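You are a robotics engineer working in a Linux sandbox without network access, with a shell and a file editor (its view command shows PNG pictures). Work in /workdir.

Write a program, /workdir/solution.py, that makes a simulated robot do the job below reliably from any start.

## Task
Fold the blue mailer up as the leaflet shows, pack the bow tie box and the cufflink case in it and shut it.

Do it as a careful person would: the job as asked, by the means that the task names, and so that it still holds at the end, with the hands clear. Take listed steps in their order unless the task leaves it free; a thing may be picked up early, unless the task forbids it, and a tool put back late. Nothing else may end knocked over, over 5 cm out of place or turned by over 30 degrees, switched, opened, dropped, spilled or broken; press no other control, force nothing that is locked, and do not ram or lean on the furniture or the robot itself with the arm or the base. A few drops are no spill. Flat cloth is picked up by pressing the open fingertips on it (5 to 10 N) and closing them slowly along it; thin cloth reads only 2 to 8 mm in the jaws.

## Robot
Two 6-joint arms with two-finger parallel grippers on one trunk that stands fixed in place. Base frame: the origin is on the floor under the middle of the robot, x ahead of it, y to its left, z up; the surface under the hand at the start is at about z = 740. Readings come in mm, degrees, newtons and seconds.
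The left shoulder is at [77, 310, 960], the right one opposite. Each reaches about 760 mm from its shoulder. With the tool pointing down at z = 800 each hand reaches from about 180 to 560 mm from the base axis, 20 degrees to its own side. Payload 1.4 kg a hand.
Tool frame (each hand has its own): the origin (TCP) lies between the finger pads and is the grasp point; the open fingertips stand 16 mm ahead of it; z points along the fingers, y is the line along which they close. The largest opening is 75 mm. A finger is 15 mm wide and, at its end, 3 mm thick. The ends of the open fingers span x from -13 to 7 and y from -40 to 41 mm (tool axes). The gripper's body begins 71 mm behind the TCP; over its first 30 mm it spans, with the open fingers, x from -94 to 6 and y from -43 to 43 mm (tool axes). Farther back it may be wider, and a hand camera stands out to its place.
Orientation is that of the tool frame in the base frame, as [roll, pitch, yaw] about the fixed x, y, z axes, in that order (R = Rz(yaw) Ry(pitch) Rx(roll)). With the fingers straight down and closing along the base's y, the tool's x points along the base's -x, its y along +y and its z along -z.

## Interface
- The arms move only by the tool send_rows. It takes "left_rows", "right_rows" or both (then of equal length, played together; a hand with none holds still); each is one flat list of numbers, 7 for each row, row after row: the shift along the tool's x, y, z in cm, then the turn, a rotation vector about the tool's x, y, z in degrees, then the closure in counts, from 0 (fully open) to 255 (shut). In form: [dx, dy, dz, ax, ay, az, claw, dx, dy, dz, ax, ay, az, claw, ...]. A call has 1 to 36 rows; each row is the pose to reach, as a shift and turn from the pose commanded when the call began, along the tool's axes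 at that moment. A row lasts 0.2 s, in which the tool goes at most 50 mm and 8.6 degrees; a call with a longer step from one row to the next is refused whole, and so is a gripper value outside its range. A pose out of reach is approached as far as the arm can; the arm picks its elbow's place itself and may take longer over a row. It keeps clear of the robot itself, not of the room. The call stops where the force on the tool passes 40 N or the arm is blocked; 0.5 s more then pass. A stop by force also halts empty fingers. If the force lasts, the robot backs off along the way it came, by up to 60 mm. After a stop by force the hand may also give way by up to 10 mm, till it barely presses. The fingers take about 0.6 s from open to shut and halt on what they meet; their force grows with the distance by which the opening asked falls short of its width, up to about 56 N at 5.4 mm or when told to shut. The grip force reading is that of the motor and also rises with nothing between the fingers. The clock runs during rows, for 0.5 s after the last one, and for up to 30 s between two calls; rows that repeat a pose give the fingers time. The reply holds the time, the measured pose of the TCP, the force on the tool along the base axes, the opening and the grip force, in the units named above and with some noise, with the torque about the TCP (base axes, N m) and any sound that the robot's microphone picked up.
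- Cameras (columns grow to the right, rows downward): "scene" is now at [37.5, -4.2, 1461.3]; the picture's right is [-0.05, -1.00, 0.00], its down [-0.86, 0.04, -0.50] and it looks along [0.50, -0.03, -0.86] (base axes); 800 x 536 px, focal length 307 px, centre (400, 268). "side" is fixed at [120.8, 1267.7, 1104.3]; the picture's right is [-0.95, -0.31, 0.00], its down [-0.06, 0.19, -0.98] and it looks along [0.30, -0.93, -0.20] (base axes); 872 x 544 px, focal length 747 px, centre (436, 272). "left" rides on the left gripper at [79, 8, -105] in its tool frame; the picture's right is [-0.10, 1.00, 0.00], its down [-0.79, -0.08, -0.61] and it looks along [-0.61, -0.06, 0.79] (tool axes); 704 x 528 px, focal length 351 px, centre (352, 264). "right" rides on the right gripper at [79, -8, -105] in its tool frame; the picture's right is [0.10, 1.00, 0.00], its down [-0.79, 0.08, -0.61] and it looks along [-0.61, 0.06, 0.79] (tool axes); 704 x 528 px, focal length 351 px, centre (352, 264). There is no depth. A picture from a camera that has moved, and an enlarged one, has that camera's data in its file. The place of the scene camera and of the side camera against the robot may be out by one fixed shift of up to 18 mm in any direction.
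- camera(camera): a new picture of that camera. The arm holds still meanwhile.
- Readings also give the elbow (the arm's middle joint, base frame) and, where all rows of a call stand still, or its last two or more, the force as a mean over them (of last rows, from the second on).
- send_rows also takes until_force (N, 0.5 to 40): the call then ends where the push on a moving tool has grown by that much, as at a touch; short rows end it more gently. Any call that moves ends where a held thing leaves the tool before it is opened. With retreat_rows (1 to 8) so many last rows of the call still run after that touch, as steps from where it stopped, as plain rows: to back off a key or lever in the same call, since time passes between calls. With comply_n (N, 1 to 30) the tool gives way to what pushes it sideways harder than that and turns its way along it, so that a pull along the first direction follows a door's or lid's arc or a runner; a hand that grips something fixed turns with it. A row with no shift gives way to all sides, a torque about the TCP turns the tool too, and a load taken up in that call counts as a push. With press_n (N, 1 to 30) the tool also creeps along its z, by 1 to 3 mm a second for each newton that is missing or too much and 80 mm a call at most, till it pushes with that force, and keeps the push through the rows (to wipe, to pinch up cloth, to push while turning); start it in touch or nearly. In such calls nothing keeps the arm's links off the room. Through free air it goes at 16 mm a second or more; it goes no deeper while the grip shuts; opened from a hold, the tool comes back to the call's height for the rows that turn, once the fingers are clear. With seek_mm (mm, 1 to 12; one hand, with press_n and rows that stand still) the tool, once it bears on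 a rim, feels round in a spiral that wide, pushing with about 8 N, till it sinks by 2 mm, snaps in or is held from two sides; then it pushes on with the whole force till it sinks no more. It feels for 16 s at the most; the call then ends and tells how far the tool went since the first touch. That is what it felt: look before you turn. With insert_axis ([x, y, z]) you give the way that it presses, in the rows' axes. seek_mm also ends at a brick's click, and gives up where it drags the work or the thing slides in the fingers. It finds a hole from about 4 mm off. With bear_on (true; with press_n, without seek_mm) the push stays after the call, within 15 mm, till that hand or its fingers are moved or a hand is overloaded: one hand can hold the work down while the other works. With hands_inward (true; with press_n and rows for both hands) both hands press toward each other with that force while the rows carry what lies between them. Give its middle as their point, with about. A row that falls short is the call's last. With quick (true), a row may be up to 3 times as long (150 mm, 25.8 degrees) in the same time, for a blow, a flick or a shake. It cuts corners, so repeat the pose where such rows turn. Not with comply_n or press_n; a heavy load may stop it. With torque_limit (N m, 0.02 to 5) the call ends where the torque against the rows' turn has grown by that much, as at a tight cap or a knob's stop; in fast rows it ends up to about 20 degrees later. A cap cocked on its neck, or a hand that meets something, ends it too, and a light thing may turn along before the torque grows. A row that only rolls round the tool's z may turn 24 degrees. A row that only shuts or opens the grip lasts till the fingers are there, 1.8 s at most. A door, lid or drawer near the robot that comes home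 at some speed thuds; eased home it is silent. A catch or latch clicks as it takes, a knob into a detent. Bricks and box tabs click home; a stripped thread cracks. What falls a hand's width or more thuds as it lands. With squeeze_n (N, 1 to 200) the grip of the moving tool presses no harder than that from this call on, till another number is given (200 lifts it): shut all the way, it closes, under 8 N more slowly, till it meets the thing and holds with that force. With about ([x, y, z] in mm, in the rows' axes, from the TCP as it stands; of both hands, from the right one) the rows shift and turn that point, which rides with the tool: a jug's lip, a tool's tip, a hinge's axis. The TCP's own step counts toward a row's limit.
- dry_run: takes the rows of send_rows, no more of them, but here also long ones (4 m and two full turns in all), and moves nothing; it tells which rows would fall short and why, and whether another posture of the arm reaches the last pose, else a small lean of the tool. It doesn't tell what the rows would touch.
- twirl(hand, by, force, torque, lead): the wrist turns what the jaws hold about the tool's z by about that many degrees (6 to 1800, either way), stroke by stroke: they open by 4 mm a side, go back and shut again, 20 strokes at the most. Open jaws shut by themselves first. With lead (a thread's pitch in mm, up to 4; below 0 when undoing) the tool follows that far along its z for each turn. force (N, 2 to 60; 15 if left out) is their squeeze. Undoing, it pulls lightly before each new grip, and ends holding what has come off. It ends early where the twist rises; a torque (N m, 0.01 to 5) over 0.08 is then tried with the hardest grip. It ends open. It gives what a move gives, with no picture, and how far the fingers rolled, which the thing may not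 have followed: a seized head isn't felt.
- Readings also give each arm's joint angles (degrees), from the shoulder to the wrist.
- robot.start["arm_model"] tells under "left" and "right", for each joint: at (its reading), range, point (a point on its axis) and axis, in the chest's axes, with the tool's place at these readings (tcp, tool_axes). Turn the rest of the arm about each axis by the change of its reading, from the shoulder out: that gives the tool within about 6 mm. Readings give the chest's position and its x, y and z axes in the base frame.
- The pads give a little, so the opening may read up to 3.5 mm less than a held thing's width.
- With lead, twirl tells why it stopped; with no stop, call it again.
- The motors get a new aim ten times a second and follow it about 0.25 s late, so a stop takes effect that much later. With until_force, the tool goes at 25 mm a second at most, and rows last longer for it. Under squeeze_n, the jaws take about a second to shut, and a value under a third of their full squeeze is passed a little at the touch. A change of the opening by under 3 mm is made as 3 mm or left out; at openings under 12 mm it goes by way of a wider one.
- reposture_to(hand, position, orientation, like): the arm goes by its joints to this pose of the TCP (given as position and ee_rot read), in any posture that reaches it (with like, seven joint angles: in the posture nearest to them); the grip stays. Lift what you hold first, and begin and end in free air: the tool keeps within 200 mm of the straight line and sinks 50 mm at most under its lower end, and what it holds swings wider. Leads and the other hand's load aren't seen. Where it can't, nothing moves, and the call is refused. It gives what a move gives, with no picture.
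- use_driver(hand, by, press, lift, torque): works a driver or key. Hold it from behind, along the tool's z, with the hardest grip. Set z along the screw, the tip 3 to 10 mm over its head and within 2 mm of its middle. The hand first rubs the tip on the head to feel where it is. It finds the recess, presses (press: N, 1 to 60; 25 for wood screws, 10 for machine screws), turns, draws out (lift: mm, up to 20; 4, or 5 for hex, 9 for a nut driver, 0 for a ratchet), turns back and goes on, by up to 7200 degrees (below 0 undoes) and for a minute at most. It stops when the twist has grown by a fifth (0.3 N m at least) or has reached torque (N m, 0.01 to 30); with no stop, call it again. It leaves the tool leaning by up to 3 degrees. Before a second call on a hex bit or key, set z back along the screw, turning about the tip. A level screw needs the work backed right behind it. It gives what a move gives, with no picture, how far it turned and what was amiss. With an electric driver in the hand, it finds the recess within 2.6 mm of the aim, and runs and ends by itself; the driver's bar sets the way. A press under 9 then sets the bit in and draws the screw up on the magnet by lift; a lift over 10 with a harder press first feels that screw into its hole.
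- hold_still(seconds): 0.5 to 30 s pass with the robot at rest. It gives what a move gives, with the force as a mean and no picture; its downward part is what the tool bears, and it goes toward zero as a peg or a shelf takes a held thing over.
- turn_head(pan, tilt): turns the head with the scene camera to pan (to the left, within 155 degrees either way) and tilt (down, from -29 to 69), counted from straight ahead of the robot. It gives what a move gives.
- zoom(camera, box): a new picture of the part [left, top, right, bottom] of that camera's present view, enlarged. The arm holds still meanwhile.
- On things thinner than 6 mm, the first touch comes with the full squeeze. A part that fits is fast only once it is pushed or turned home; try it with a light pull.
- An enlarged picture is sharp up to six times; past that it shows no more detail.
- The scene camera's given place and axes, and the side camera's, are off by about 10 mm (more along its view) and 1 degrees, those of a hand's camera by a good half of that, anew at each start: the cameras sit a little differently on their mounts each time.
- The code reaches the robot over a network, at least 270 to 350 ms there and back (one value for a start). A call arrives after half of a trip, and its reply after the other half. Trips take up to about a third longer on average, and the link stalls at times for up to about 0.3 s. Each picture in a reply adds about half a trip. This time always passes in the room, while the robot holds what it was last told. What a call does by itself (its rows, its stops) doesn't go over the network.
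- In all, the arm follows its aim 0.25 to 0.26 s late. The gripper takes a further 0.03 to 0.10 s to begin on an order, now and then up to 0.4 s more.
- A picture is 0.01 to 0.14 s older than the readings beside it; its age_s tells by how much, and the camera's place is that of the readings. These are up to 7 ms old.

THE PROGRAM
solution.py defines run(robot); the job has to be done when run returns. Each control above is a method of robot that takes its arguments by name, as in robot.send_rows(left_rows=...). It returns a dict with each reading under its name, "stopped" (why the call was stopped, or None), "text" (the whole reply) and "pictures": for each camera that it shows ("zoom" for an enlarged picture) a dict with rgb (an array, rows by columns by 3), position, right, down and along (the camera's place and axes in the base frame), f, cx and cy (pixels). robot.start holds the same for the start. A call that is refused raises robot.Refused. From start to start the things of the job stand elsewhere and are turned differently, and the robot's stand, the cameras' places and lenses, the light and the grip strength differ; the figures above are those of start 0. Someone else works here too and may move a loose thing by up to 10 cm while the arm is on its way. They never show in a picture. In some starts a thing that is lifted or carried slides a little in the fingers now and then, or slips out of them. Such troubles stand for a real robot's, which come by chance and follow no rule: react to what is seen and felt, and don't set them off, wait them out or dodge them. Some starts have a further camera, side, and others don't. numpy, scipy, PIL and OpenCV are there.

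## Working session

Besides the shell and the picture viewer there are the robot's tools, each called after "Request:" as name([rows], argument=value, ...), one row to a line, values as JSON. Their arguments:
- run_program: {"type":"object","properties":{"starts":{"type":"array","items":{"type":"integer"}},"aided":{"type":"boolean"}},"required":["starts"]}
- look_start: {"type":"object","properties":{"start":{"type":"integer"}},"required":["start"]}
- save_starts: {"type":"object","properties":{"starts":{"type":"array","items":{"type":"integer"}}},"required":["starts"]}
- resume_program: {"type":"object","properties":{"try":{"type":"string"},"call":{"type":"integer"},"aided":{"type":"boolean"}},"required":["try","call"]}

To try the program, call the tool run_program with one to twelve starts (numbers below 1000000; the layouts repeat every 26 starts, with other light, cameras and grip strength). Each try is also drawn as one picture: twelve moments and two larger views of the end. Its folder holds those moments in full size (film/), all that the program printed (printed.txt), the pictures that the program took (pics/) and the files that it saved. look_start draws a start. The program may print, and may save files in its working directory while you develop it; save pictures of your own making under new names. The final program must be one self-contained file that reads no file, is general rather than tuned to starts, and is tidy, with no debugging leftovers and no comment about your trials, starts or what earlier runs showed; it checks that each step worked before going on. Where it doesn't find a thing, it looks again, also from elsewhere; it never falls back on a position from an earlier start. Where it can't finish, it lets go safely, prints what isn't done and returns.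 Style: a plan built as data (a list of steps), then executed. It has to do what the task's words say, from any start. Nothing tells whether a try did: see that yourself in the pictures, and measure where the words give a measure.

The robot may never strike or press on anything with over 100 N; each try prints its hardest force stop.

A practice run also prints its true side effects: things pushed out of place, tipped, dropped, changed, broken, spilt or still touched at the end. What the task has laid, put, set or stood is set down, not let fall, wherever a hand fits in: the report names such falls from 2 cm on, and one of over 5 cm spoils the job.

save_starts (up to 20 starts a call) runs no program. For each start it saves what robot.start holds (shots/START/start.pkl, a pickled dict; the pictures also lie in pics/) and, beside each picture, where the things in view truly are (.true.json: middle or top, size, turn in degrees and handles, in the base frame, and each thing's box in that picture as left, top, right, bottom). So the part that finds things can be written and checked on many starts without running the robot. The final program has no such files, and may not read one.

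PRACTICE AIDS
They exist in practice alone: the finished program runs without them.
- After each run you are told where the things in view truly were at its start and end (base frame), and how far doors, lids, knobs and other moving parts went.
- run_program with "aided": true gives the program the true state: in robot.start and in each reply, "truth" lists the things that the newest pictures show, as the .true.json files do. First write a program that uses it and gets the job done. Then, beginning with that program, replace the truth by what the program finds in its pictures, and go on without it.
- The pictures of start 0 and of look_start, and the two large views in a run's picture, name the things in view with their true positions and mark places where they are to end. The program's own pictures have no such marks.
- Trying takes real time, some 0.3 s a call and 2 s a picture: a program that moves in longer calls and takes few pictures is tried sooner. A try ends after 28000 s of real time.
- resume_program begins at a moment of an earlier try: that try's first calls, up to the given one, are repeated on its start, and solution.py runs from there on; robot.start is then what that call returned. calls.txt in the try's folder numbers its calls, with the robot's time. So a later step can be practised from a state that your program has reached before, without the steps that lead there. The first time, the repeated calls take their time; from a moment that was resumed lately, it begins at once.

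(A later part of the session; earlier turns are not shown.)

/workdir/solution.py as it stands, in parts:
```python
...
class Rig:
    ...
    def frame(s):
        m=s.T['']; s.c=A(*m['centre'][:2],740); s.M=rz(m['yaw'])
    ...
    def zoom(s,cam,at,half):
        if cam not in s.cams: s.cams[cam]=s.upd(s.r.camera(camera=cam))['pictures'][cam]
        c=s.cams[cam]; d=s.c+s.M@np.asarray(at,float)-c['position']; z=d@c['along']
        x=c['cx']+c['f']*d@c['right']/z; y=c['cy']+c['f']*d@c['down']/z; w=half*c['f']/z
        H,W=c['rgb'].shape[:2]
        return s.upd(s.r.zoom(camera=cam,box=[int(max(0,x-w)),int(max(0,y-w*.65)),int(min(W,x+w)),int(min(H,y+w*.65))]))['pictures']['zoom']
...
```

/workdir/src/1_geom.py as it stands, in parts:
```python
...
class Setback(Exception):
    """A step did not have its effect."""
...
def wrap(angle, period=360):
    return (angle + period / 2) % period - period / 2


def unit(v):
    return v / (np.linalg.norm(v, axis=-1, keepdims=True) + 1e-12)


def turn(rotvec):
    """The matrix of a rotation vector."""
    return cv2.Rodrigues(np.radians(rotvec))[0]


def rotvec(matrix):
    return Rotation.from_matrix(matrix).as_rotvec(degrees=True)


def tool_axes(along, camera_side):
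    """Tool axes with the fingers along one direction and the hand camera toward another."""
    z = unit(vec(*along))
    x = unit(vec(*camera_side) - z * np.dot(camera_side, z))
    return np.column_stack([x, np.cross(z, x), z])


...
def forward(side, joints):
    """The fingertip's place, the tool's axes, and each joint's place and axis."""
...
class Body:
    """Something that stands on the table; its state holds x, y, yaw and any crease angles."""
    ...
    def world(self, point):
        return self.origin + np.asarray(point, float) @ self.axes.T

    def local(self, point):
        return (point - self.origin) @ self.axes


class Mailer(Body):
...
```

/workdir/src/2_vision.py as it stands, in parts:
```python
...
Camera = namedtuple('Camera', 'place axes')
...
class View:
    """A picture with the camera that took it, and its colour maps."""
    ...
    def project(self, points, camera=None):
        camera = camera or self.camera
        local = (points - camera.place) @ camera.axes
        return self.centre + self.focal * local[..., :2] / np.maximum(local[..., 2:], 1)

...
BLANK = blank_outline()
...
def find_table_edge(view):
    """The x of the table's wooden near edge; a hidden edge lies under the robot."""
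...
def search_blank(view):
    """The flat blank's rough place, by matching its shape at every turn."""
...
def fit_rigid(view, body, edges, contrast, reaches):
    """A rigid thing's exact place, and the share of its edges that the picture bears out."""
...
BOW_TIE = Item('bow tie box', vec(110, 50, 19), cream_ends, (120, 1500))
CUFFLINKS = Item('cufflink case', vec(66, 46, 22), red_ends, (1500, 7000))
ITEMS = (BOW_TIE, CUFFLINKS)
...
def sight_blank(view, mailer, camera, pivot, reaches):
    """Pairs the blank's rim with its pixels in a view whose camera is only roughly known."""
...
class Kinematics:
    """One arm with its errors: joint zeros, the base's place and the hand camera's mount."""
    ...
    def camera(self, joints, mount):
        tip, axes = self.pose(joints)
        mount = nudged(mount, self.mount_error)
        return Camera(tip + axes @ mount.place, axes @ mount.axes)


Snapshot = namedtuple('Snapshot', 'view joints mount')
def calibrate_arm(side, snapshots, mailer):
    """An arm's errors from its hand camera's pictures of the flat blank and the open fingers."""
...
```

View /workdir/view/a.png

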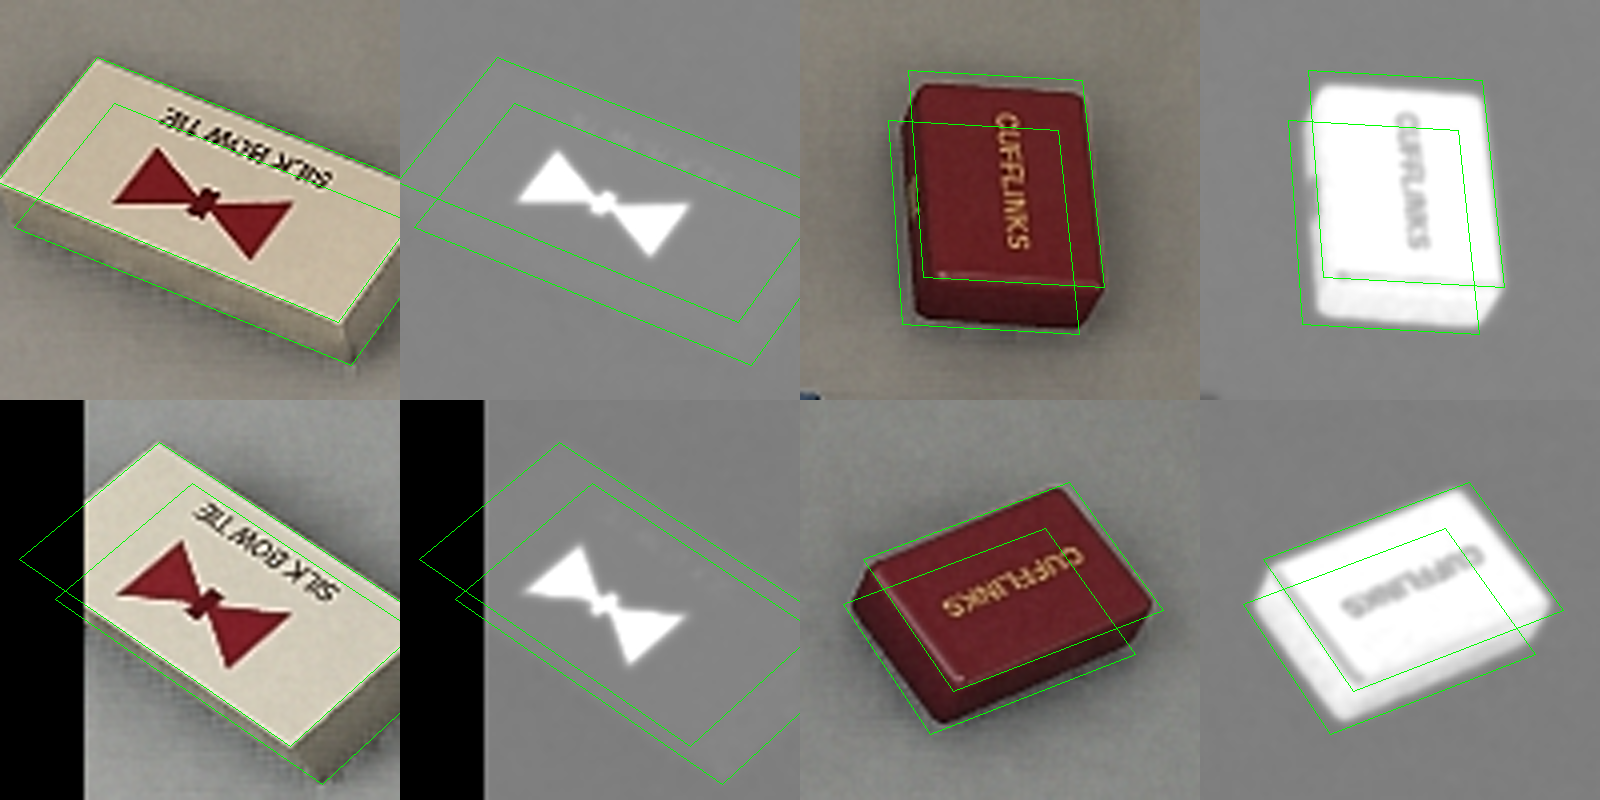

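```bash
cd /workdir && sed -i "s/vec(66, 46, 22), red_ends/vec(64, 43.5, 21.5), red_ends/" src/2_vision.py && cat > src/3_motion.py <<'E'


# ---------------------------------------------------------------- motion

OPEN = 75.0
JOINT_STIFFNESS = np.radians(vec(80, 80, 80, 20, 20, 20)) * 1000  # N mm for each degree
JOINT_FRICTION = vec(0.3, 0.7, 0.55, 0.3, 0.42, 0.48)  # degrees by which a joint trails


class Goal(namedtuple('Goal', 'tip axes opening force step swing')):
    """A fingertip pose in the base frame, and the force that the tip is to exert there.

    It is reached at `step` mm a row, in a straight line or, with `swing`, joint by joint.
    """

    def but(self, shift=0, **changes):
        return self._replace(tip=self.tip + shift, **changes)

    def back(self, distance, **changes):
        return self.but(-distance * self.axes[:, 2], **changes)


def goal(tip, axes, opening=0.0, force=(0, 0, 0), step=30, swing=False):
    return Goal(vec(*tip), axes, opening, vec(*force), step, swing)


class Arm:
    """Turns goals into rows, making up for the soft joints and their friction."""

    def __init__(self, side, reply):
        self.side, self.name = side, 'left' if side == LEFT else 'right'
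        self.model = Kinematics(side)
        self.sag, self.slack = np.zeros(6), np.zeros(6)
        self.read(reply)
        self.opening = OPEN
        self.give_in()

    def read(self, reply):
        self.joints = np.delete(reply[self.name + '_joint angles'], 2).astype(float)
        self.width = reply[self.name + '_grip_width']
        self.push = vec(*reply.get(self.name + '_mean force', reply[self.name + '_force']))

    def give_in(self):
        """Takes the place where the arm stands as the one commanded."""
        self.aim, self.sent, self.force = self.joints.copy(), self.joints.copy(), np.zeros(3)

    @property
    def tip(self):
        return self.model.pose(self.joints)[0]

    def here(self, **changes):
        """The goal that was last aimed at."""
        return goal(*self.model.pose(self.aim), self.opening, self.force).but(**changes)

    def reaches(self, *goals):
        return all(self.model.joints(g.tip, g.axes) is not None for g in goals)

    def solve(self, tip, axes):
        joints = self.model.joints(tip, axes)
        if joints is None:
            raise Setback(f'the {self.name} arm cannot reach {np.round(tip)}')
        return joints

    def rows_needed(self, start, end):
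        a, b = self.solve(start.tip, start.axes), self.solve(end.tip, end.axes)
        poses = [self.model.pose(a + (b - a) * k / 6) for k in range(7)] if end.swing \
            else [start[:2], end[:2]]
        way = sum(np.linalg.norm(q[0] - p[0]) for p, q in zip(poses, poses[1:]))
        angle = sum(np.linalg.norm(rotvec(p[1].T @ q[1])) for p, q in zip(poses, poses[1:]))
        return int(np.ceil(max(way / end.step, angle / min(7, end.step / 2), 0.1,
                               np.linalg.norm(end.force - start.force) / 9)))

    def between(self, start, end, share):
        if end.swing:
            a, b = self.solve(start.tip, start.axes), self.solve(end.tip, end.axes)
            joints = a + (b - a) * share
        else:
            joints = self.solve(start.tip + (end.tip - start.tip) * share,
                                start.axes @ turn(share * rotvec(start.axes.T @ end.axes)))
        return joints, start.force + (end.force - start.force) * share, end.opening

    def command(self, joints, force, opening):
        """The joint angles to ask for so that the arm gets to these and exerts the force."""
        tip, _, hinges = forward(self.side, joints)
        torque = vec(*(np.cross(axis, tip - place) @ force for place, axis in hinges))
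        self.slack = np.clip(self.slack + (joints - self.aim) / 0.2, -1, 1)
        self.aim, self.force, self.opening = joints, force, opening
        return joints + self.sag + self.slack * JOINT_FRICTION + torque / JOINT_STIFFNESS

    def tcp(self, joints):
        tip, axes, _ = forward(self.side, joints)
        return tip - axes @ TCP_TO_TIP, axes

    def stride(self, a, b):
        """The step between two commands, as a share of the longest that a row may take."""
        (p, turned), (q, axes) = self.tcp(a), self.tcp(b)
        return max(np.linalg.norm(q - p) / 48, np.linalg.norm(rotvec(turned.T @ axes)) / 8.2)

    def row(self, joints, opening):
        (origin, frame), (place, axes) = self.tcp(self.sent), self.tcp(joints)
        return [float(value) for value in (*((place - origin) @ frame / 10),
                                           *rotvec(frame.T @ axes),
                                           round(255 * (1 - opening / OPEN)))]


class Rig:
    """The two arms and the cameras."""

    def __init__(self, robot):
        self.robot = robot
        self.arms = {side: Arm(side, robot.start) for side in SIDES}
        self.overview = None

    def read(self, reply):
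        for arm in self.arms.values():
            arm.read(reply)
        return reply

    def move(self, paths, rest=0, **options):
        """Takes each hand through its list of goals; hands keep time goal by goal."""
        arms = [self.arms[side] for side in paths]
        starts, plan = [arm.here() for arm in arms], []
        for index in range(max(map(len, paths.values()))):
            ends = [path[min(index, len(path) - 1)] for path in paths.values()]
            count = max(arm.rows_needed(a, b) for arm, a, b in zip(arms, starts, ends))
            plan += [[arm.between(a, b, (k + 1) / count) for arm, a, b in zip(arms, starts, ends)]
                     for k in range(count)]
            starts = ends
        rows, last = [], [arm.sent for arm in arms]
        for states in plan + plan[-1:] * rest:
            asked = [arm.command(*state) for arm, state in zip(arms, states)]
            count = 1 + int(max(arm.stride(a, b) for arm, a, b in zip(arms, last, asked)))
            rows += [[(a + (b - a) * (k + 1) / count, arm.opening)
                      for arm, a, b in zip(arms, last, asked)] for k in range(count)]
            last = asked
        for first in range(0, len(rows), 36):
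            batch = rows[first:first + 36]
            reply = self.read(self.robot.send_rows(**options, **{
                arm.name + '_rows': [value for row in batch for value in arm.row(*row[k])]
                for k, arm in enumerate(arms)}))
            for arm, (joints, _) in zip(arms, batch[-1]):
                arm.sent = joints
            if reply['stopped']:
                for arm in arms:
                    arm.give_in()
                raise Setback(f"a move was stopped: {reply['stopped']}")
        return reply

    def hover(self, paths, **options):
        """A move that ends in free air, where the arms' sag can be learnt."""
        self.move(paths, **options)
        for side in paths:
            arm = self.arms[side]
            arm.sag += np.clip(0.6 * (arm.aim - arm.joints), -0.3, 0.3)

    def pin_down(self, side, target):
        """Goes to a goal by an absolute order, which makes the commanded pose known exactly."""
        arm = self.arms[side]
        joints = arm.solve(target.tip, target.axes)
        place, axes = arm.tcp(joints)
        angles = Rotation.from_matrix(axes).as_euler('xyz', degrees=True)
        self.read(self.robot.reposture_to(hand=arm.name, position=place.tolist(),
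                                          orientation=angles.tolist()))
        arm.aim, arm.sent, arm.force = joints, joints, np.zeros(3)

    def scene(self):
        """The scene camera's whole view."""
        picture = self.robot.camera(camera='scene')['pictures']['scene']
        self.overview = View(picture, self.overview and self.overview.camera)
        return self.overview

    def closeup(self, point, radius):
        """The scene camera's enlarged view round a point."""
        view = self.overview
        half = vec(1.3, 0.87) * radius * view.focal / np.linalg.norm(point - view.camera.place)
        middle = np.clip(view.project(point), half, view.size - half)
        box = [int(round(value)) for value in (*(middle - half), *(middle + half))]
        return View(self.robot.zoom(camera='scene', box=box)['pictures']['zoom'], view.camera)

    def snapshot(self, side):
        """A hand camera's picture, with the joint readings and the camera's nominal mount."""
        arm = self.arms[side]
        view = View(self.robot.camera(camera=arm.name)['pictures'][arm.name])
        tip, axes, _ = forward(side, arm.joints)
        mount = Camera((view.camera.place - tip) @ axes, axes.T @ view.camera.axes)
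        return Snapshot(view, arm.joints, mount)
E
cat > src/4_job.py <<'E'


# ---------------------------------------------------------------- the job

UPRIGHT = tool_axes(-Z, -X)


def outward(side):
    """The base direction toward an arm's own side."""
    return -side * Y


def leaning(side, sideways, ahead=0.0, camera=-X):
    """Tool axes pointing down, the hand leaning to its own side and back toward the robot."""
    return tool_axes(-Z - outward(side) * np.tan(np.radians(sideways))
                     + X * np.tan(np.radians(ahead)), camera)


class Workbench:
    """What the robot knows of the table, and the ways of looking and moving about."""

    def __init__(self, robot):
        self.rig = Rig(robot)
        self.arms = self.rig.arms
        self.mailer, self.items, self.edge = None, {}, None

    def at(self, point, along, camera, **how):
        """A goal given in the mailer's frame."""
        axes = self.mailer.axes
        how['force'] = axes @ how.get('force', np.zeros(3))
        return goal(self.mailer.world(point), axes @ tool_axes(along, camera), **how)

    def aside(self, side, **how):
        """Where a hand waits, out of the scene camera's view of the work."""
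        how.setdefault('opening', self.arms[side].opening)
        return goal(vec(290, 0, TABLE + 170) + 400 * outward(side), UPRIGHT, step=45, swing=True,
                    **how)

    def survey(self):
        for side in SIDES:
            self.rig.pin_down(side, self.aside(side).but(vec(-30, 0, 20) + 80 * outward(side)))
        self.rig.robot.turn_head(pan=0, tilt=62)
        view = self.rig.scene()
        self.edge = find_table_edge(view)
        self.mailer = search_blank(view)
        self.see_blank()
        view = self.rig.closeup(self.mailer.world((0, 70, 0)), 330)
        self.rig.overview.camera = sight_blank(view, self.mailer, view.camera, self.mailer.origin,
                                               (8, 5, 3, 3)).camera

    def see_blank(self):
        """Finds the flat blank anew; returns how far it lies from where it was thought to."""
        before = self.mailer
        for _ in range(2):
            view = self.rig.closeup(self.mailer.world((0, 70, 0)), 330)
            self.mailer, share = fit_rigid(view, self.mailer, BLANK, blue_ends, (25, 12, 6, 4))
            if share > 0.55:
                return np.linalg.norm(self.mailer.world(BLANK.points)
                                      - before.world(BLANK.points), axis=1).max()
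            self.mailer = search_blank(self.rig.scene())
        raise Setback('the flat mailer cannot be made out')

    def calibrate(self, side):
        """Learns the arm's errors from hand camera pictures of the flat blank."""
        middle = self.mailer.world((0, 40, 0))
        middle = vec(np.clip(middle[0], 380, 450), np.clip(middle[1], -80, 80), TABLE)
        away = outward(side)
        poses = [(vec(-30, 0, 130) + 150 * away, leaning(side, 10, 0)),
                 (vec(-90, 0, 70) + 40 * away, leaning(side, 5, 28)),
                 (vec(-20, 0, 60) - 10 * away, leaning(side, 30, 12)),
                 (vec(-80, 0, 100) + 70 * away, leaning(side, 0, -10, -X - 0.6 * away)),
                 (vec(20, 0, 60) + 130 * away, leaning(side, 25, 5, away)),
                 (vec(-40, 0, 70) + 200 * away, leaning(side, 40, 0, away - X))]
        snapshots = []
        self.see_blank()
        for offset, axes in poses:
            pose = goal(middle + offset, axes, OPEN, step=45, swing=True)
            if self.arms[side].reaches(pose):
                self.rig.hover({side: [pose]}, rest=1)
                snapshots.append(self.rig.snapshot(side))
        self.rig.hover({side: [self.aside(side)]})
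        if self.see_blank() > 2:
            raise Setback('the mailer was moved while it served as a target')
        self.arms[side].model = calibrate_arm(side, snapshots, self.mailer)

    def drag_blank(self, x, y, yaw):
        """Slides the flat blank to a place under two fingertips."""
        hub = vec(0, 40, 0)
        target = Mailer({'x': x, 'y': y, 'yaw': yaw})
        for _ in range(6):
            start, end = self.mailer.world(hub), target.world(hub)
            spin = wrap(yaw - self.mailer['yaw'])
            if np.linalg.norm(end - start) < 15 and abs(spin) < 5:
                return
            spin = np.clip(spin, -70, 70)
            paths = {}
            for side in SIDES:
                def press(share, height=CARD, force=0.0, **how):
                    tip = start + (end - start) * share + height * Z \
                        + 90 * turn(spin * (share - 0.5) * Z) @ outward(side)
                    return goal(tip, leaning(side, 22, 12), force=-force * Z, **how)

                paths[side] = [press(0, 50, step=45, swing=True), press(0, 12), press(0, step=8),
                               *(press(k / 8, force=8, step=15) for k in range(9)),
                               press(1, force=8), press(1, 6, step=8), press(1, 50),
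                               self.aside(side, opening=0)]
            self.rig.hover(paths)
            self.mailer = self.mailer.but({'yaw': self.mailer['yaw'] + spin})
            self.mailer = self.mailer.but(zip('xy', end - self.mailer.axes @ hub))
            self.see_blank()
        raise Setback('the blank does not follow the fingers')
E
cat > dev/dbg.py <<'E'


# ================================================================ development only
import pickle, base64, time
np.set_printoptions(precision=1, suppress=True, linewidth=200)
class Spy:
    def __init__(s, robot, n=0):
        s.r = robot; s.start = robot.start; s.Refused = robot.Refused; s.n = n; s.f = open('log.txt', 'w'); s.T = {}; s.now = {}; s.snaps = []; s.clock = 0; s.note(robot.start); s.views = []
    def log(s, *a): print('%d/%.0fs' % (s.n, s.clock), *a, file=s.f, flush=True)
    def note(s, r):
        s.clock = r.get('clock', s.clock)
        if r.get('truth'):
            s.now = {t['name'].replace('blue mailer', '').strip(): t for t in r['truth']}; s.T.update(s.now)
        for l in r['text'].split('\n'):
            if l and ':' not in l[:45] and 'taken' not in l and 'times' not in l and 'joints allow' not in l or l.startswith(('stop', 'sound', 'heard')): s.log('   !!', l[:200])
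    def __getattr__(s, name):
        def call(**k):
            r = getattr(s.r, name)(**k); s.n += 1; s.note(r); return r
        return call
def short(k): return ''.join(w[0] if w != 'lid' else 'L' for w in k.split())
def state(job, tag, *sides):
    s = job.rig.robot; m = job.mailer
    t = ' '.join('%s=%.0f' % (short(k), v['now']) for k, v in sorted(s.now.items()) if abs(v.get('now', 0)) > .5)
    T = s.now.get('')
    if T: t += ' M%s y%.0f t%s' % (T['centre'], T['yaw'], T['tilt'])
    for side in sides:
        a = job.arms[side]; t = '%s tip%s F%s w%.1f ' % (a.name[0], m.local(a.tip), a.push @ m.axes, a.width) + t
    s.log(tag, t)
def snap(job, tag, cam='scene', at=(0, 30, 40), r=200, view=None):
    s = job.rig.robot; p = job.mailer.world(at)
    if view is not None: v = view
    elif cam == 'scene': v = job.rig.closeup(p, r)
    elif cam == 'side':
        c = View(s.camera(camera='side')['pictures']['side']) if not hasattr(job, 'sideview') else job.sideview; job.sideview = c
        h = vec(1.3, .87) * r * c.focal / np.linalg.norm(p - c.camera.place); m = np.clip(c.project(p), h, c.size - h)
        v = View(s.zoom(camera='side', box=[int(x) for x in (*(m - h), *(m + h))])['pictures']['zoom'])
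    else: v = View(s.camera(camera=cam)['pictures'][cam])
    im = cv2.resize(v.rgb[:, :, ::-1], (540, 360), interpolation=cv2.INTER_AREA); im = ((im / 255.) ** 0.7 * 255).astype(np.uint8)
    cv2.putText(im, tag, (5, 22), 0, 0.7, (0, 255, 255), 2); s.snaps.append(im)
    L = s.snaps + [0 * im] * (-len(s.snaps) % 3)
    cv2.imwrite('snaps.png', np.vstack([np.hstack(L[i:i + 3]) for i in range(0, len(L), 3)]))
    if cam == 'scene': keep(job, tag, v)
    return v
def keep(job, tag, v):
    s = job.rig.robot
    s.views.append(dict(tag=tag, n=s.n, png=cv2.imencode('.png', v.rgb)[1], f=v.focal, cx=v.centre[0] + .5, cy=v.centre[1] + .5, cam=tuple(v.camera), mailer=dict(job.mailer.state), truth=dict(s.now)))
    pickle.dump(s.views, open('views.pkl', 'wb'))
def checkpoint(job, name):
    s = job.rig.robot; o = job.rig.overview
    d = dict(n=s.n, arms={k: dict(vars(a), model=dict(vars(a.model))) for k, a in job.arms.items()}, cam=tuple(o.camera), f=o.focal, c=o.centre, size=o.size,
             mailer=job.mailer.state, items={k: v.state for k, v in job.items.items()},
             rest={k: v for k, v in vars(job).items() if k not in ('rig', 'arms', 'mailer', 'items', 'sideview')})
    pickle.dump(d, open('cp_%s.pkl' % name, 'wb')); s.log('== checkpoint', name)
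def begin(robot, cls):
    d = pickle.loads(base64.b64decode(RESUME)) if RESUME else None
    spy = Spy(robot, d['n'] if d else 0)
    if d and 'left_joint angles' not in robot.start: spy.start = spy.hold_still(seconds=0.5)
    job = cls(spy)
    if d:
        for k, a in job.arms.items():
            m = d['arms'][k].pop('model'); vars(a).update(d['arms'][k]); vars(a.model).update(m)
        job.rig.overview = View(dict(rgb=np.zeros((d['size'][1], d['size'][0], 3), np.uint8), f=d['f'], cx=d['c'][0] + .5, cy=d['c'][1] + .5), Camera(*d['cam']))
        job.mailer = Mailer(d['mailer']); job.items = {k: Body(v) for k, v in d['items'].items()}; vars(job).update(d['rest'])
    return job
E
cat > dev/mk.py <<'E'
import sys,glob,base64,pickle
src=''.join(open(f).read() for f in sorted(glob.glob('src/*.py')))
if len(sys.argv)>1:
    cp=''
    if len(sys.argv)>2:
        run,name=sys.argv[2].split(':'); f=glob.glob(f'runs/{run}*/cp_{name}.pkl')[0]; raw=open(f,'rb').read(); cp=base64.b64encode(raw).decode()
        print('resume',f.split('/')[1],pickle.loads(raw)['n'])
    src+=open('dev/dbg.py').read()+f'RESUME = {cp!r}\n'+open(sys.argv[1]).read()
compile(src,'solution.py','exec'); open('solution.py','w').write(src)
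E
cat > dev/show.sh <<'E'
n=${1:-$(ls runs | tail -1 | cut -c1-3)}
for d in runs/${n}*; do echo $d; cat $d/log.txt; cp $d/snaps.png view/s.png 2>/dev/null; tail -4 $d/printed.txt | cut -c1-300; done
E
cat > dev/x.py <<'E'
def run(robot):
    j=begin(robot,Workbench); log=j.rig.robot.log
    j.survey(); log(j.edge,j.mailer.state)
    for s in SIDES:
        j.calibrate(s); k=j.arms[s].model; log(k.zeros,k.shift,k.mount_error,'sag',j.arms[s].sag*10)
    see=j.see_blank
    def sb():
        r=see(); state(j,'blank off %.0f %s'%(r,vec(*[j.mailer[k] for k in PLACE]))); return r
    j.see_blank=sb
    lid=LEFT if abs(wrap(j.mailer['yaw']))<90 else RIGHT; j.lid_side=lid
    j.drag_blank(np.clip(j.edge+110,390,450),100*lid,90+90*lid)
    del j.see_blank
    snap(j,'A',r=400); checkpoint(j,'A')
E
python3 dev/mk.py dev/x.py
```

```text
(no output)
```

Request:
run_program(starts=[1,4], aided=true)

```text
start 1: the program crashed; ended at 7 s after 8 calls; force stops 0; side effects: none; picture: runs/015_start1/film.png
truly, at the start (base frame, mm): blue mailer middle [417.0, -130.0, 741.0], turned -12.0 degrees; bow tie box middle [495.0, 308.0, 749.0], turned -13.0 degrees; blue mailer inside top [417.0, -126.0, 743.0], turned -12.0 degrees; cufflink case middle [450.0, -498.0, 751.0], turned -16.0 degrees; blue mailer left front ear middle [279.0, -194.0, 741.0], turned to -0.0 degrees (shut 90.0, open 0.0); blue mailer front wall middle [398.0, -220.0, 741.0], turned to 0.0 degrees (shut 90.0, open 0.0); blue mailer left outer wall middle [287.0, -103.0, 741.0], turned to -0.0 degrees (shut 90.0, open 0.0); blue mailer left wall top middle [251.0, -95.0, 741.0], turned to -0.0 degrees (shut 90.0, open 0.0); blue mailer left inner wall middle [216.0, -88.0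, 741.0], turned to -0.0 degrees (shut 90.0, open 0.0); blue mailer right front ear middle [517.0, -243.0, 741.0], turned to -0.0 degrees (shut 90.0, open 0.0); blue mailer left back ear middle [316.0, -16.0, 741.0], turned to 0.0 degrees (shut 90.0, open 0.0); blue mailer back wall middle [435.0, -39.0, 741.0], turned to -0.0 degrees (shut 90.0, open 0.0); blue mailer right outer wall middle [546.0, -156.0, 741.0], turned to -0.0 degrees (shut 90.0, open 0.0); blue mailer right wall top middle [582.0, -164.0, 741.0], turned to 0.0 degrees (shut 90.0, open 0.0); blue mailer right back ear middle [554.0, -65.0, 741.0], turned to 0.0 degrees (shut 90.0, open 0.0); blue mailer right inner wall middle [617.0, -171.0, 741.0], turned to 0.0 degrees (shut 90.0, open 0.0)
truly, at the end (base frame, mm): blue mailer middle [417.0, -130.0, 741.0], turned -12.0 degrees; bow tie box middle [495.0, 308.0, 749.0], turned -13.0 degrees; blue mailer inside top [417.0, -126.0, 743.0], turned -12.0 degrees; cufflink case middle [450.0, -498.0, 751.0], turned -16.0 degrees; blue mailer left front ear middle [279.0, -194.0, 741.0], turned to -0.0 degrees (shut 90.0, open 0.0); blue mailer front wall middle [398.0, -220.0, 741.0], turned to 0.0 degrees (shut 90.0, open 0.0); blue mailer right front ear middle [517.0, -243.0, 741.0], turned to -0.0 degrees (shut 90.0, open 0.0); blue mailer left outer wall middle [287.0, -103.0, 741.0], turned to -0.0 degrees (shut 90.0, open 0.0); blue mailer left wall top middle [251.0, -95.0, 741.0], turned to -0.0 degrees (shut 90.0, open 0.0); blue mailer left inner wall middle [216.0, -88.0, 741.0], turned to -0.0 degrees (shut 90.0, open 0.0); blue mailer tuck flap middle [471.0, 135.0, 741.0], turned to -0.0 degrees (shut 90.0, open 0.0)
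truly, parts that move: blue mailer left front ear turns from 90 (shut) to 0 (open) degrees: -0 at the start, -0 to -0 on the way, -0 at the end; blue mailer front wall turns from 90 (shut) to 0 (open) degrees: 0 at the start, 0 to 0 on the way, 0 at the end; blue mailer left outer wall turns from 90 (shut) to 0 (open) degrees: -0 at the start, -0 to -0 on the way, -0 at the end; blue mailer left wall top turns from 90 (shut) to 0 (open) degrees: -0 at the start, -0 to -0 on the way, -0 at the end; blue mailer left inner wall turns from 90 (shut) to 0 (open) degrees: -0 at the start, -0 to -0 on the way, -0 at the end; blue mailer right front ear turns from 90 (shut) to 0 (open) degrees: -0 at the start, -0 to -0 on the way, -0 at the end; blue mailer left back ear turns from 90 (shut) to 0 (open) degrees: 0 at the start, 0 to 0 on the way, 0 at the end; blue mailer back wall turns from 90 (shut) to 0 (open) degrees: -0 at the start, -0 to -0 on the way, -0 at the end
Traceback (most recent call last):
  File "solution.py", line 873, in run
    j.survey(); log(j.edge,j.mailer.state)
    ~~~~~~~~^^
  File "solution.py", line 740, in survey
    self.see_blank()
    ~~~~~~~~~~~~~~^^
  File "solution.py", line 755, in see_blank
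    raise Setback('the flat mailer cannot be made out')
<run_path>.Setback: the flat mailer cannot be made out

start 4: the program crashed; ended at 119 s after 56 calls; force stops 0; side effects: none; picture: runs/015_start4/film.png
truly, at the start (base frame, mm): blue mailer middle [447.0, 2.0, 741.0], turned 38.0 degrees; bow tie box middle [533.0, 450.0, 749.0], turned 56.0 degrees; blue mailer inside top [444.0, 5.0, 743.0], turned 38.0 degrees; cufflink case middle [506.0, -296.0, 751.0], turned 116.0 degrees; blue mailer tuck flap middle [282.0, 217.0, 741.0], turned to -0.0 degrees (shut 90.0, open 0.0); blue mailer right lid wing middle [423.0, 216.0, 741.0], turned to 0.0 degrees (shut 90.0, open 0.0); blue mailer left front ear middle [406.0, -144.0, 741.0], turned to -0.0 degrees (shut 90.0, open 0.0); blue mailer left inner wall middle [284.0, -123.0, 741.0], turned to -0.0 degrees (shut 90.0, open 0.0); blue mailer lid middle [335.0, 148.0, 741.0], turned to -0.0 degrees (shut 90.0, open 0.0)
truly, at the end (base frame, mm): blue mailer middle [416.0, -106.0, 742.0], turned 9.0 degrees; bow tie box middle [533.0, 450.0, 749.0], turned 56.0 degrees; blue mailer inside top [415.0, -102.0, 743.0], turned 9.0 degrees; cufflink case middle [506.0, -296.0, 751.0], turned 116.0 degrees; blue mailer left front ear middle [311.0, -215.0, 742.0], turned to 0.0 degrees (shut 90.0, open 0.0); blue mailer tuck flap middle [373.0, 162.0, 742.0], turned to 0.0 degrees (shut 90.0, open 0.0); blue mailer front wall middle [430.0, -197.0, 742.0], turned to 0.0 degrees (shut 90.0, open 0.0); blue mailer left wall top middle [249.0, -132.0, 742.0], turned to -0.0 degrees (shut 90.0, open 0.0); blue mailer left inner wall middle [213.0, -138.0, 742.0], turned to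 -0.0 degrees (shut 90.0, open 0.0); blue mailer left outer wall middle [286.0, -126.0, 742.0], turned to 0.0 degrees (shut 90.0, open 0.0); blue mailer lid middle [387.0, 76.0, 742.0], turned to 0.0 degrees (shut 90.0, open 0.0); blue mailer left lid wing middle [276.0, 58.0, 742.0], turned to 0.0 degrees (shut 90.0, open 0.0); blue mailer right front ear middle [550.0, -176.0, 742.0], turned to 0.0 degrees (shut 90.0, open 0.0); blue mailer right lid wing middle [498.0, 94.0, 742.0], turned to 0.1 degrees (shut 90.0, open 0.0); blue mailer left back ear middle [282.0, -35.0, 742.0], turned to 0.0 degrees (shut 90.0, open 0.0); blue mailer back wall middle [401.0, -14.0, 742.0], turned to -0.0 degrees (shut 90.0, open 0.0)
truly, parts that move: blue mailer tuck flap turns from 90 (shut) to 0 (open) degrees: -0 at the start, -0 to -0 on the way, 0 at the end; blue mailer right lid wing turns from 90 (shut) to 0 (open) degrees: 0 at the start, 0 to 0.1 on the way, 0.1 at the end; blue mailer left front ear turns from 90 (shut) to 0 (open) degrees: -0 at the start, -0 to -0 on the way, 0 at the end; blue mailer left inner wall turns from 90 (shut) to 0 (open) degrees: -0 at the start, -0 to -0 on the way, -0 at the end; blue mailer lid turns from 90 (shut) to 0 (open) degrees: -0 at the start, -0 to -0 on the way, 0 at the end; blue mailer left wall top turns from 90 (shut) to 0 (open) degrees: -0 at the start, -0 to -0 on the way, -0 at the end; blue mailer right back ear turns from 90 (shut) to 0 (open) degrees: 0 at the start, 0 to 0.1 on the way, 0.1 at the end; blue mailer back wall turns from 90 (shut) to 0 (open) degrees: -0 at the start, -0 to -0 on the way, -0 at the end
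Traceback (most recent call last):
  File "solution.py", line 881, in run
    j.drag_blank(np.clip(j.edge+110,390,450),100*lid,90+90*lid)
    ~~~~~~~~~~~~^^^^^^^^^^^^^^^^^^^^^^^^^^^^^^^^^^^^^^^^^^^^^^^
  File "solution.py", line 805, in drag_blank
    raise Setback('the blank does not follow the fingers')
<run_path>.Setback: the blank does not follow the fingers
```

```bash
cd /workdir && sh dev/show.sh
```

```text
runs/015_start1
    ~~~~~~~~~~~~~~^^
  File "solution.py", line 755, in see_blank
    raise Setback('the flat mailer cannot be made out')
<run_path>.Setback: the flat mailer cannot be made out
runs/015_start4
6/4s 298.0 {'x': np.float64(446.54354430241136), 'y': np.float64(12.842605163829168), 'yaw': np.float64(37.711920955112895)}
21/29s [-0.7 -0.2  0.9 -0.5 -1.2  2.2] [-0.3 10.7  2.7] [-10.9   1.3   9.7  -0.1  -0.6  -0.4] sag [-0.1 -0.3 -1.3 -0.8 -3.1 -1.3]
36/54s [ 0.1  0.3  0.5 -2.5  0.4 -5.3] [-8.9 14.8  5.3] [-0.7 -4.2 -0.7 -0.5 -0.5 -0.4] sag [ 1.2 -0.1 -6.  -0.7  0.2 -0.5]
41/66s blank off 89 [423.6 -78.9  15.6]  M[423.0, -90.0, 742.0] y15 t0
44/78s blank off 60 [416.6 -89.   11.3]  M[416.0, -100.0, 742.0] y11 t0
47/88s blank off 53 [415.9 -91.6  10.3]  M[415.0, -102.0, 742.0] y10 t0
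50/98s blank off 48 [416.2 -94.    9.6]  M[416.0, -105.0, 742.0] y9 t0
53/108s blank off 47 [416.1 -94.5   9.4]  M[415.0, -105.0, 742.0] y9 t0
56/118s blank off 46 [416.5 -95.    9.3]  M[416.0, -106.0, 742.0] y9 t0
    ~~~~~~~~~~~~^^^^^^^^^^^^^^^^^^^^^^^^^^^^^^^^^^^^^^^^^^^^^^^
  File "solution.py", line 805, in drag_blank
    raise Setback('the blank does not follow the fingers')
<run_path>.Setback: the blank does not follow the fingers
```

```bash
cd /workdir && python3 - <<'E'
s=open('src/4_job.py').read()
s=s.replace('''        self.see_blank()
        view = self.rig.closeup(self.mailer.world((0, 70, 0)), 330)
        self.rig.overview.camera = sight_blank(view, self.mailer, view.camera, self.mailer.origin,
                                               (8, 5, 3, 3)).camera
''','''        view = self.rig.closeup(self.mailer.world((0, 70, 0)), 330)
        self.mailer, _ = fit_rigid(view, self.mailer, BLANK, blue_ends, (25, 15, 10))
        seen = sight_blank(view, self.mailer, view.camera, self.mailer.origin, (12, 8, 5, 3, 3))
        if len(seen.points) < 0.55 * len(BLANK.points):
            raise Setback('the flat mailer cannot be made out')
        self.rig.overview.camera = seen.camera
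''')
a=s.index("            paths = {}\n            for side in SIDES:\n                def press"); b=s.index("            self.mailer = self.mailer.but({'yaw'")
s=s[:a]+'''
            def press(side, share, height=CARD, force=0.0, pull=0.0, **how):
                def tip(k):
                    return start + (end - start) * k + height * Z \\
                        + 95 * turn(spin * (k - 0.5) * Z) @ outward(side)

                return goal(tip(share), leaning(side, 22, 12), **how,
                            force=pull * unit(tip(share + 0.01) - tip(share)) - force * Z)

            self.rig.move({side: [press(side, 0, 50, step=45, swing=True), press(side, 0, 12),
                                  press(side, 0, step=8), press(side, 0, force=8),
                                  *(press(side, k / 8, CARD, 8, 4.5, step=15) for k in range(9))]
                           for side in SIDES})
            self.note('dragged', [(press(side,1).tip-self.arms[side].tip, self.arms[side].push) for side in SIDES])
            self.rig.hover({side: [press(side, 1, force=8), press(side, 1, 6, step=8),
                                   press(side, 1, 50), self.aside(side, opening=0)]
                            for side in SIDES})
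'''+s[b:]
s=s.replace("    def at(self, point","    def note(self, *words):\n        self.rig.robot.log(*words)\n\n    def at(self, point")
open('src/4_job.py','w').write(s)
E
python3 dev/mk.py dev/x.py
```

```text
(no output)
```

Request:
run_program(starts=[4], aided=true)

```text
start 4: the program crashed; ended at 118 s after 53 calls; force stops 0; side effects: none; picture: runs/016_start4/film.png
truly, at the start (base frame, mm): blue mailer middle [447.0, 2.0, 741.0], turned 38.0 degrees; bow tie box middle [533.0, 450.0, 749.0], turned 56.0 degrees; blue mailer inside top [444.0, 5.0, 743.0], turned 38.0 degrees; cufflink case middle [506.0, -296.0, 751.0], turned 116.0 degrees; blue mailer tuck flap middle [282.0, 217.0, 741.0], turned to -0.0 degrees (shut 90.0, open 0.0); blue mailer right lid wing middle [423.0, 216.0, 741.0], turned to 0.0 degrees (shut 90.0, open 0.0); blue mailer left front ear middle [406.0, -144.0, 741.0], turned to -0.0 degrees (shut 90.0, open 0.0); blue mailer left inner wall middle [284.0, -123.0, 741.0], turned to -0.0 degrees (shut 90.0, open 0.0); blue mailer lid middle [335.0, 148.0, 741.0], turned to -0.0 degrees (shut 90.0, open 0.0)
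truly, at the end (base frame, mm): blue mailer middle [415.0, -108.0, 742.0], turned 7.0 degrees; bow tie box middle [533.0, 450.0, 749.0], turned 56.0 degrees; blue mailer inside top [415.0, -104.0, 743.0], turned 7.0 degrees; cufflink case middle [506.0, -296.0, 751.0], turned 116.0 degrees; blue mailer left front ear middle [306.0, -214.0, 742.0], turned to 0.0 degrees (shut 90.0, open 0.0); blue mailer tuck flap middle [382.0, 160.0, 742.0], turned to 0.0 degrees (shut 90.0, open 0.0); blue mailer front wall middle [427.0, -200.0, 742.0], turned to 0.1 degrees (shut 90.0, open 0.0); blue mailer left wall top middle [248.0, -129.0, 742.0], turned to -0.0 degrees (shut 90.0, open 0.0); blue mailer left outer wall middle [284.0, -125.0, 742.0], turned to 0.0 degrees (shut 90.0, open 0.0); blue mailer left inner wall middle [212.0, -134.0, 742.0], turned to -0.0 degrees (shut 90.0, open 0.0); blue mailer left lid wing middle [281.0, 60.0, 742.0], turned to 0.0 degrees (shut 90.0, open 0.0); blue mailer lid middle [392.0, 74.0, 742.0], turned to 0.0 degrees (shut 90.0, open 0.0); blue mailer right front ear middle [547.0, -184.0, 742.0], turned to 0.1 degrees (shut 90.0, open 0.0); blue mailer right lid wing middle [503.0, 88.0, 742.0], turned to 0.1 degrees (shut 90.0, open 0.0); blue mailer left back ear middle [284.0, -33.0, 742.0], turned to 0.1 degrees (shut 90.0, open 0.0); blue mailer right outer wall middle [546.0, -92.0, 742.0], turned to 0.0 degrees (shut 90.0, open 0.0)
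truly, parts that move: blue mailer tuck flap turns from 90 (shut) to 0 (open) degrees: -0 at the start, -0 to -0 on the way, 0 at the end; blue mailer right lid wing turns from 90 (shut) to 0 (open) degrees: 0 at the start, 0 to 0.1 on the way, 0.1 at the end; blue mailer left front ear turns from 90 (shut) to 0 (open) degrees: -0 at the start, -0 to -0 on the way, 0 at the end; blue mailer left inner wall turns from 90 (shut) to 0 (open) degrees: -0 at the start, -0 to -0 on the way, -0 at the end; blue mailer lid turns from 90 (shut) to 0 (open) degrees: -0 at the start, -0 to -0 on the way, 0 at the end; blue mailer left wall top turns from 90 (shut) to 0 (open) degrees: -0 at the start, -0 to -0 on the way, -0 at the end; blue mailer right back ear turns from 90 (shut) to 0 (open) degrees: 0 at the start, 0 to 0.1 on the way, 0.1 at the end; blue mailer back wall turns from 90 (shut) to 0 (open) degrees: -0 at the start, -0 to -0 on the way, -0 at the end
Traceback (most recent call last):
  File "solution.py", line 891, in run
    j.drag_blank(np.clip(j.edge+110,390,450),100*lid,90+90*lid)
    ~~~~~~~~~~~~^^^^^^^^^^^^^^^^^^^^^^^^^^^^^^^^^^^^^^^^^^^^^^^
  File "solution.py", line 815, in drag_blank
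    raise Setback('the blank does not follow the fingers')
<run_path>.Setback: the blank does not follow the fingers
```

```bash
cd /workdir && sh dev/show.sh
```

```text
runs/016_start4
5/4s 298.0 {'x': np.float64(446.43308271774595), 'y': np.float64(13.197106781121963), 'yaw': np.float64(37.66029570545799)}
20/28s [-0.7 -0.3  0.9 -0.5 -1.2  2.2] [ 0.  11.4  2.6] [-10.7   1.6   9.7  -0.   -0.6  -0.3] sag [ 1.7  0.3 -3.2  0.8  0.3  2.2]
35/53s [ 0.   0.4  0.6 -2.6  0.5 -5.3] [-9.3 15.9  5.8] [-0.5 -4.6 -0.5 -0.5 -0.5 -0.3] sag [ 1.   0.1 -7.   0.4 -2.4  0. ]
36/62s dragged [(array([ 5.5, -5.2, -1.7]), array([-5.2,  7.4, 10.1])), (array([-10. ,  -1.5,  -2.8]), array([ 5.6, -0.7,  7.9]))]
38/66s blank off 65 [421.1 -86.9  11.9]  M[421.0, -98.0, 742.0] y12 t0
39/72s dragged [(array([10.5, -4. , -1.3]), array([-6.1,  6.8, 11. ])), (array([-12.5,  -1.1,  -2.7]), array([5.7, 0.8, 8.3]))]
41/76s blank off 41 [416.5 -95.3   8.3]  M[416.0, -106.0, 742.0] y8 t0
42/82s dragged [(array([10.4, -2.3, -1.4]), array([-6.1,  3. , 10.5])), (array([-12. ,  -1.9,  -2.6]), array([6.4, 0.3, 5.6]))]
44/86s blank off 38 [415.8 -96.4   7.7]  M[416.0, -107.0, 742.0] y8 t0
45/93s dragged [(array([10.3, -5.2, -1.2]), array([-8.1,  3.7, 10.3])), (array([-9.9, -3.5, -2.4]), array([ 7.4, -0.8,  6.5]))]
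47/97s blank off 37 [415.8 -96.9   7.5]  M[416.0, -108.0, 742.0] y7 t0
48/103s dragged [(array([ 7.2, -6.9, -1. ]), array([-7.3,  5.2, 10.5])), (array([-10.1,  -2.9,  -2.3]), array([ 5.6, -1. ,  8.5]))]
50/107s blank off 36 [415.6 -97.1   7.4]  M[415.0, -108.0, 742.0] y7 t0
51/113s dragged [(array([ 8. , -5.1, -1.2]), array([-7.1,  4.4, 10.1])), (array([-8.6, -1.7, -2.3]), array([ 6.8, -0.6,  9.8]))]
53/117s blank off 35 [415.5 -97.3   7.3]  M[415.0, -108.0, 742.0] y7 t0
    ~~~~~~~~~~~~^^^^^^^^^^^^^^^^^^^^^^^^^^^^^^^^^^^^^^^^^^^^^^^
  File "solution.py", line 815, in drag_blank
    raise Setback('the blank does not follow the fingers')
<run_path>.Setback: the blank does not follow the fingers
```

```bash
cd /workdir && python3 - <<'E'
s=open('src/4_job.py').read()
s=s.replace("press(side, 0, step=8), press(side, 0, force=8),","press(side, 0, step=8), press(side, 0, force=7),")
s=s.replace("CARD, 8, 4.5, step=15)","CARD, 7, 7, step=15)")
s=s.replace("            self.note('dragged', [(press(side,1).tip-self.arms[side].tip, self.arms[side].push) for side in SIDES])\n","            self.rig.insist(SIDES, vec(1, 1, 0))\n")
s=s.replace("[press(side, 1, force=8), press(side, 1, 6, step=8),","[press(side, 1, force=7), press(side, 1, 6, step=8),")
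s=s.replace("< 15 and abs(spin) < 5","< 18 and abs(spin) < 6")
open('src/4_job.py','w').write(s)
s=open('src/3_motion.py').read()
s=s.replace('''    def pin_down(''','''    def insist(self, sides, along=np.ones(3), tolerance=4.0):
        """Pushes on where a load has kept the fingertips short of their goals."""
        for _ in range(3):
            aims = {side: self.arms[side].here() for side in sides}
            misses = {side: (aim.tip - self.arms[side].tip) * along for side, aim in aims.items()}
            self.robot.log('insist', list(misses.values()))
            if all(np.linalg.norm(miss) < tolerance for miss in misses.values()):
                return
            self.move({side: [aim.but(force=aim.force + np.clip(0.35 * misses[side], -4, 4))]
                       for side, aim in aims.items()})

    def pin_down(''')
open('src/3_motion.py','w').write(s)
E
cat > dev/x.py <<'E'
def run(robot):
    j=begin(robot,Workbench); log=j.rig.robot.log
    j.survey(); log(j.edge,j.mailer.state)
    for s in SIDES:
        j.calibrate(s); k=j.arms[s].model; log(k.zeros,k.shift,k.mount_error,'sag',j.arms[s].sag*10)
    checkpoint(j,'cal')
    see=j.see_blank
    def sb():
        r=see(); state(j,'blank off %.0f %s'%(r,vec(*[j.mailer[k] for k in PLACE]))); return r
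    j.see_blank=sb
    lid=LEFT if abs(wrap(j.mailer['yaw']))<90 else RIGHT; j.lid_side=lid
    try: j.drag_blank(np.clip(j.edge+110,390,450),100*lid,90+90*lid)
    except Setback as e: log(e)
    del j.see_blank
    snap(j,'A',r=400); checkpoint(j,'A')
E
python3 dev/mk.py dev/x.py
```

```text
(no output)
```

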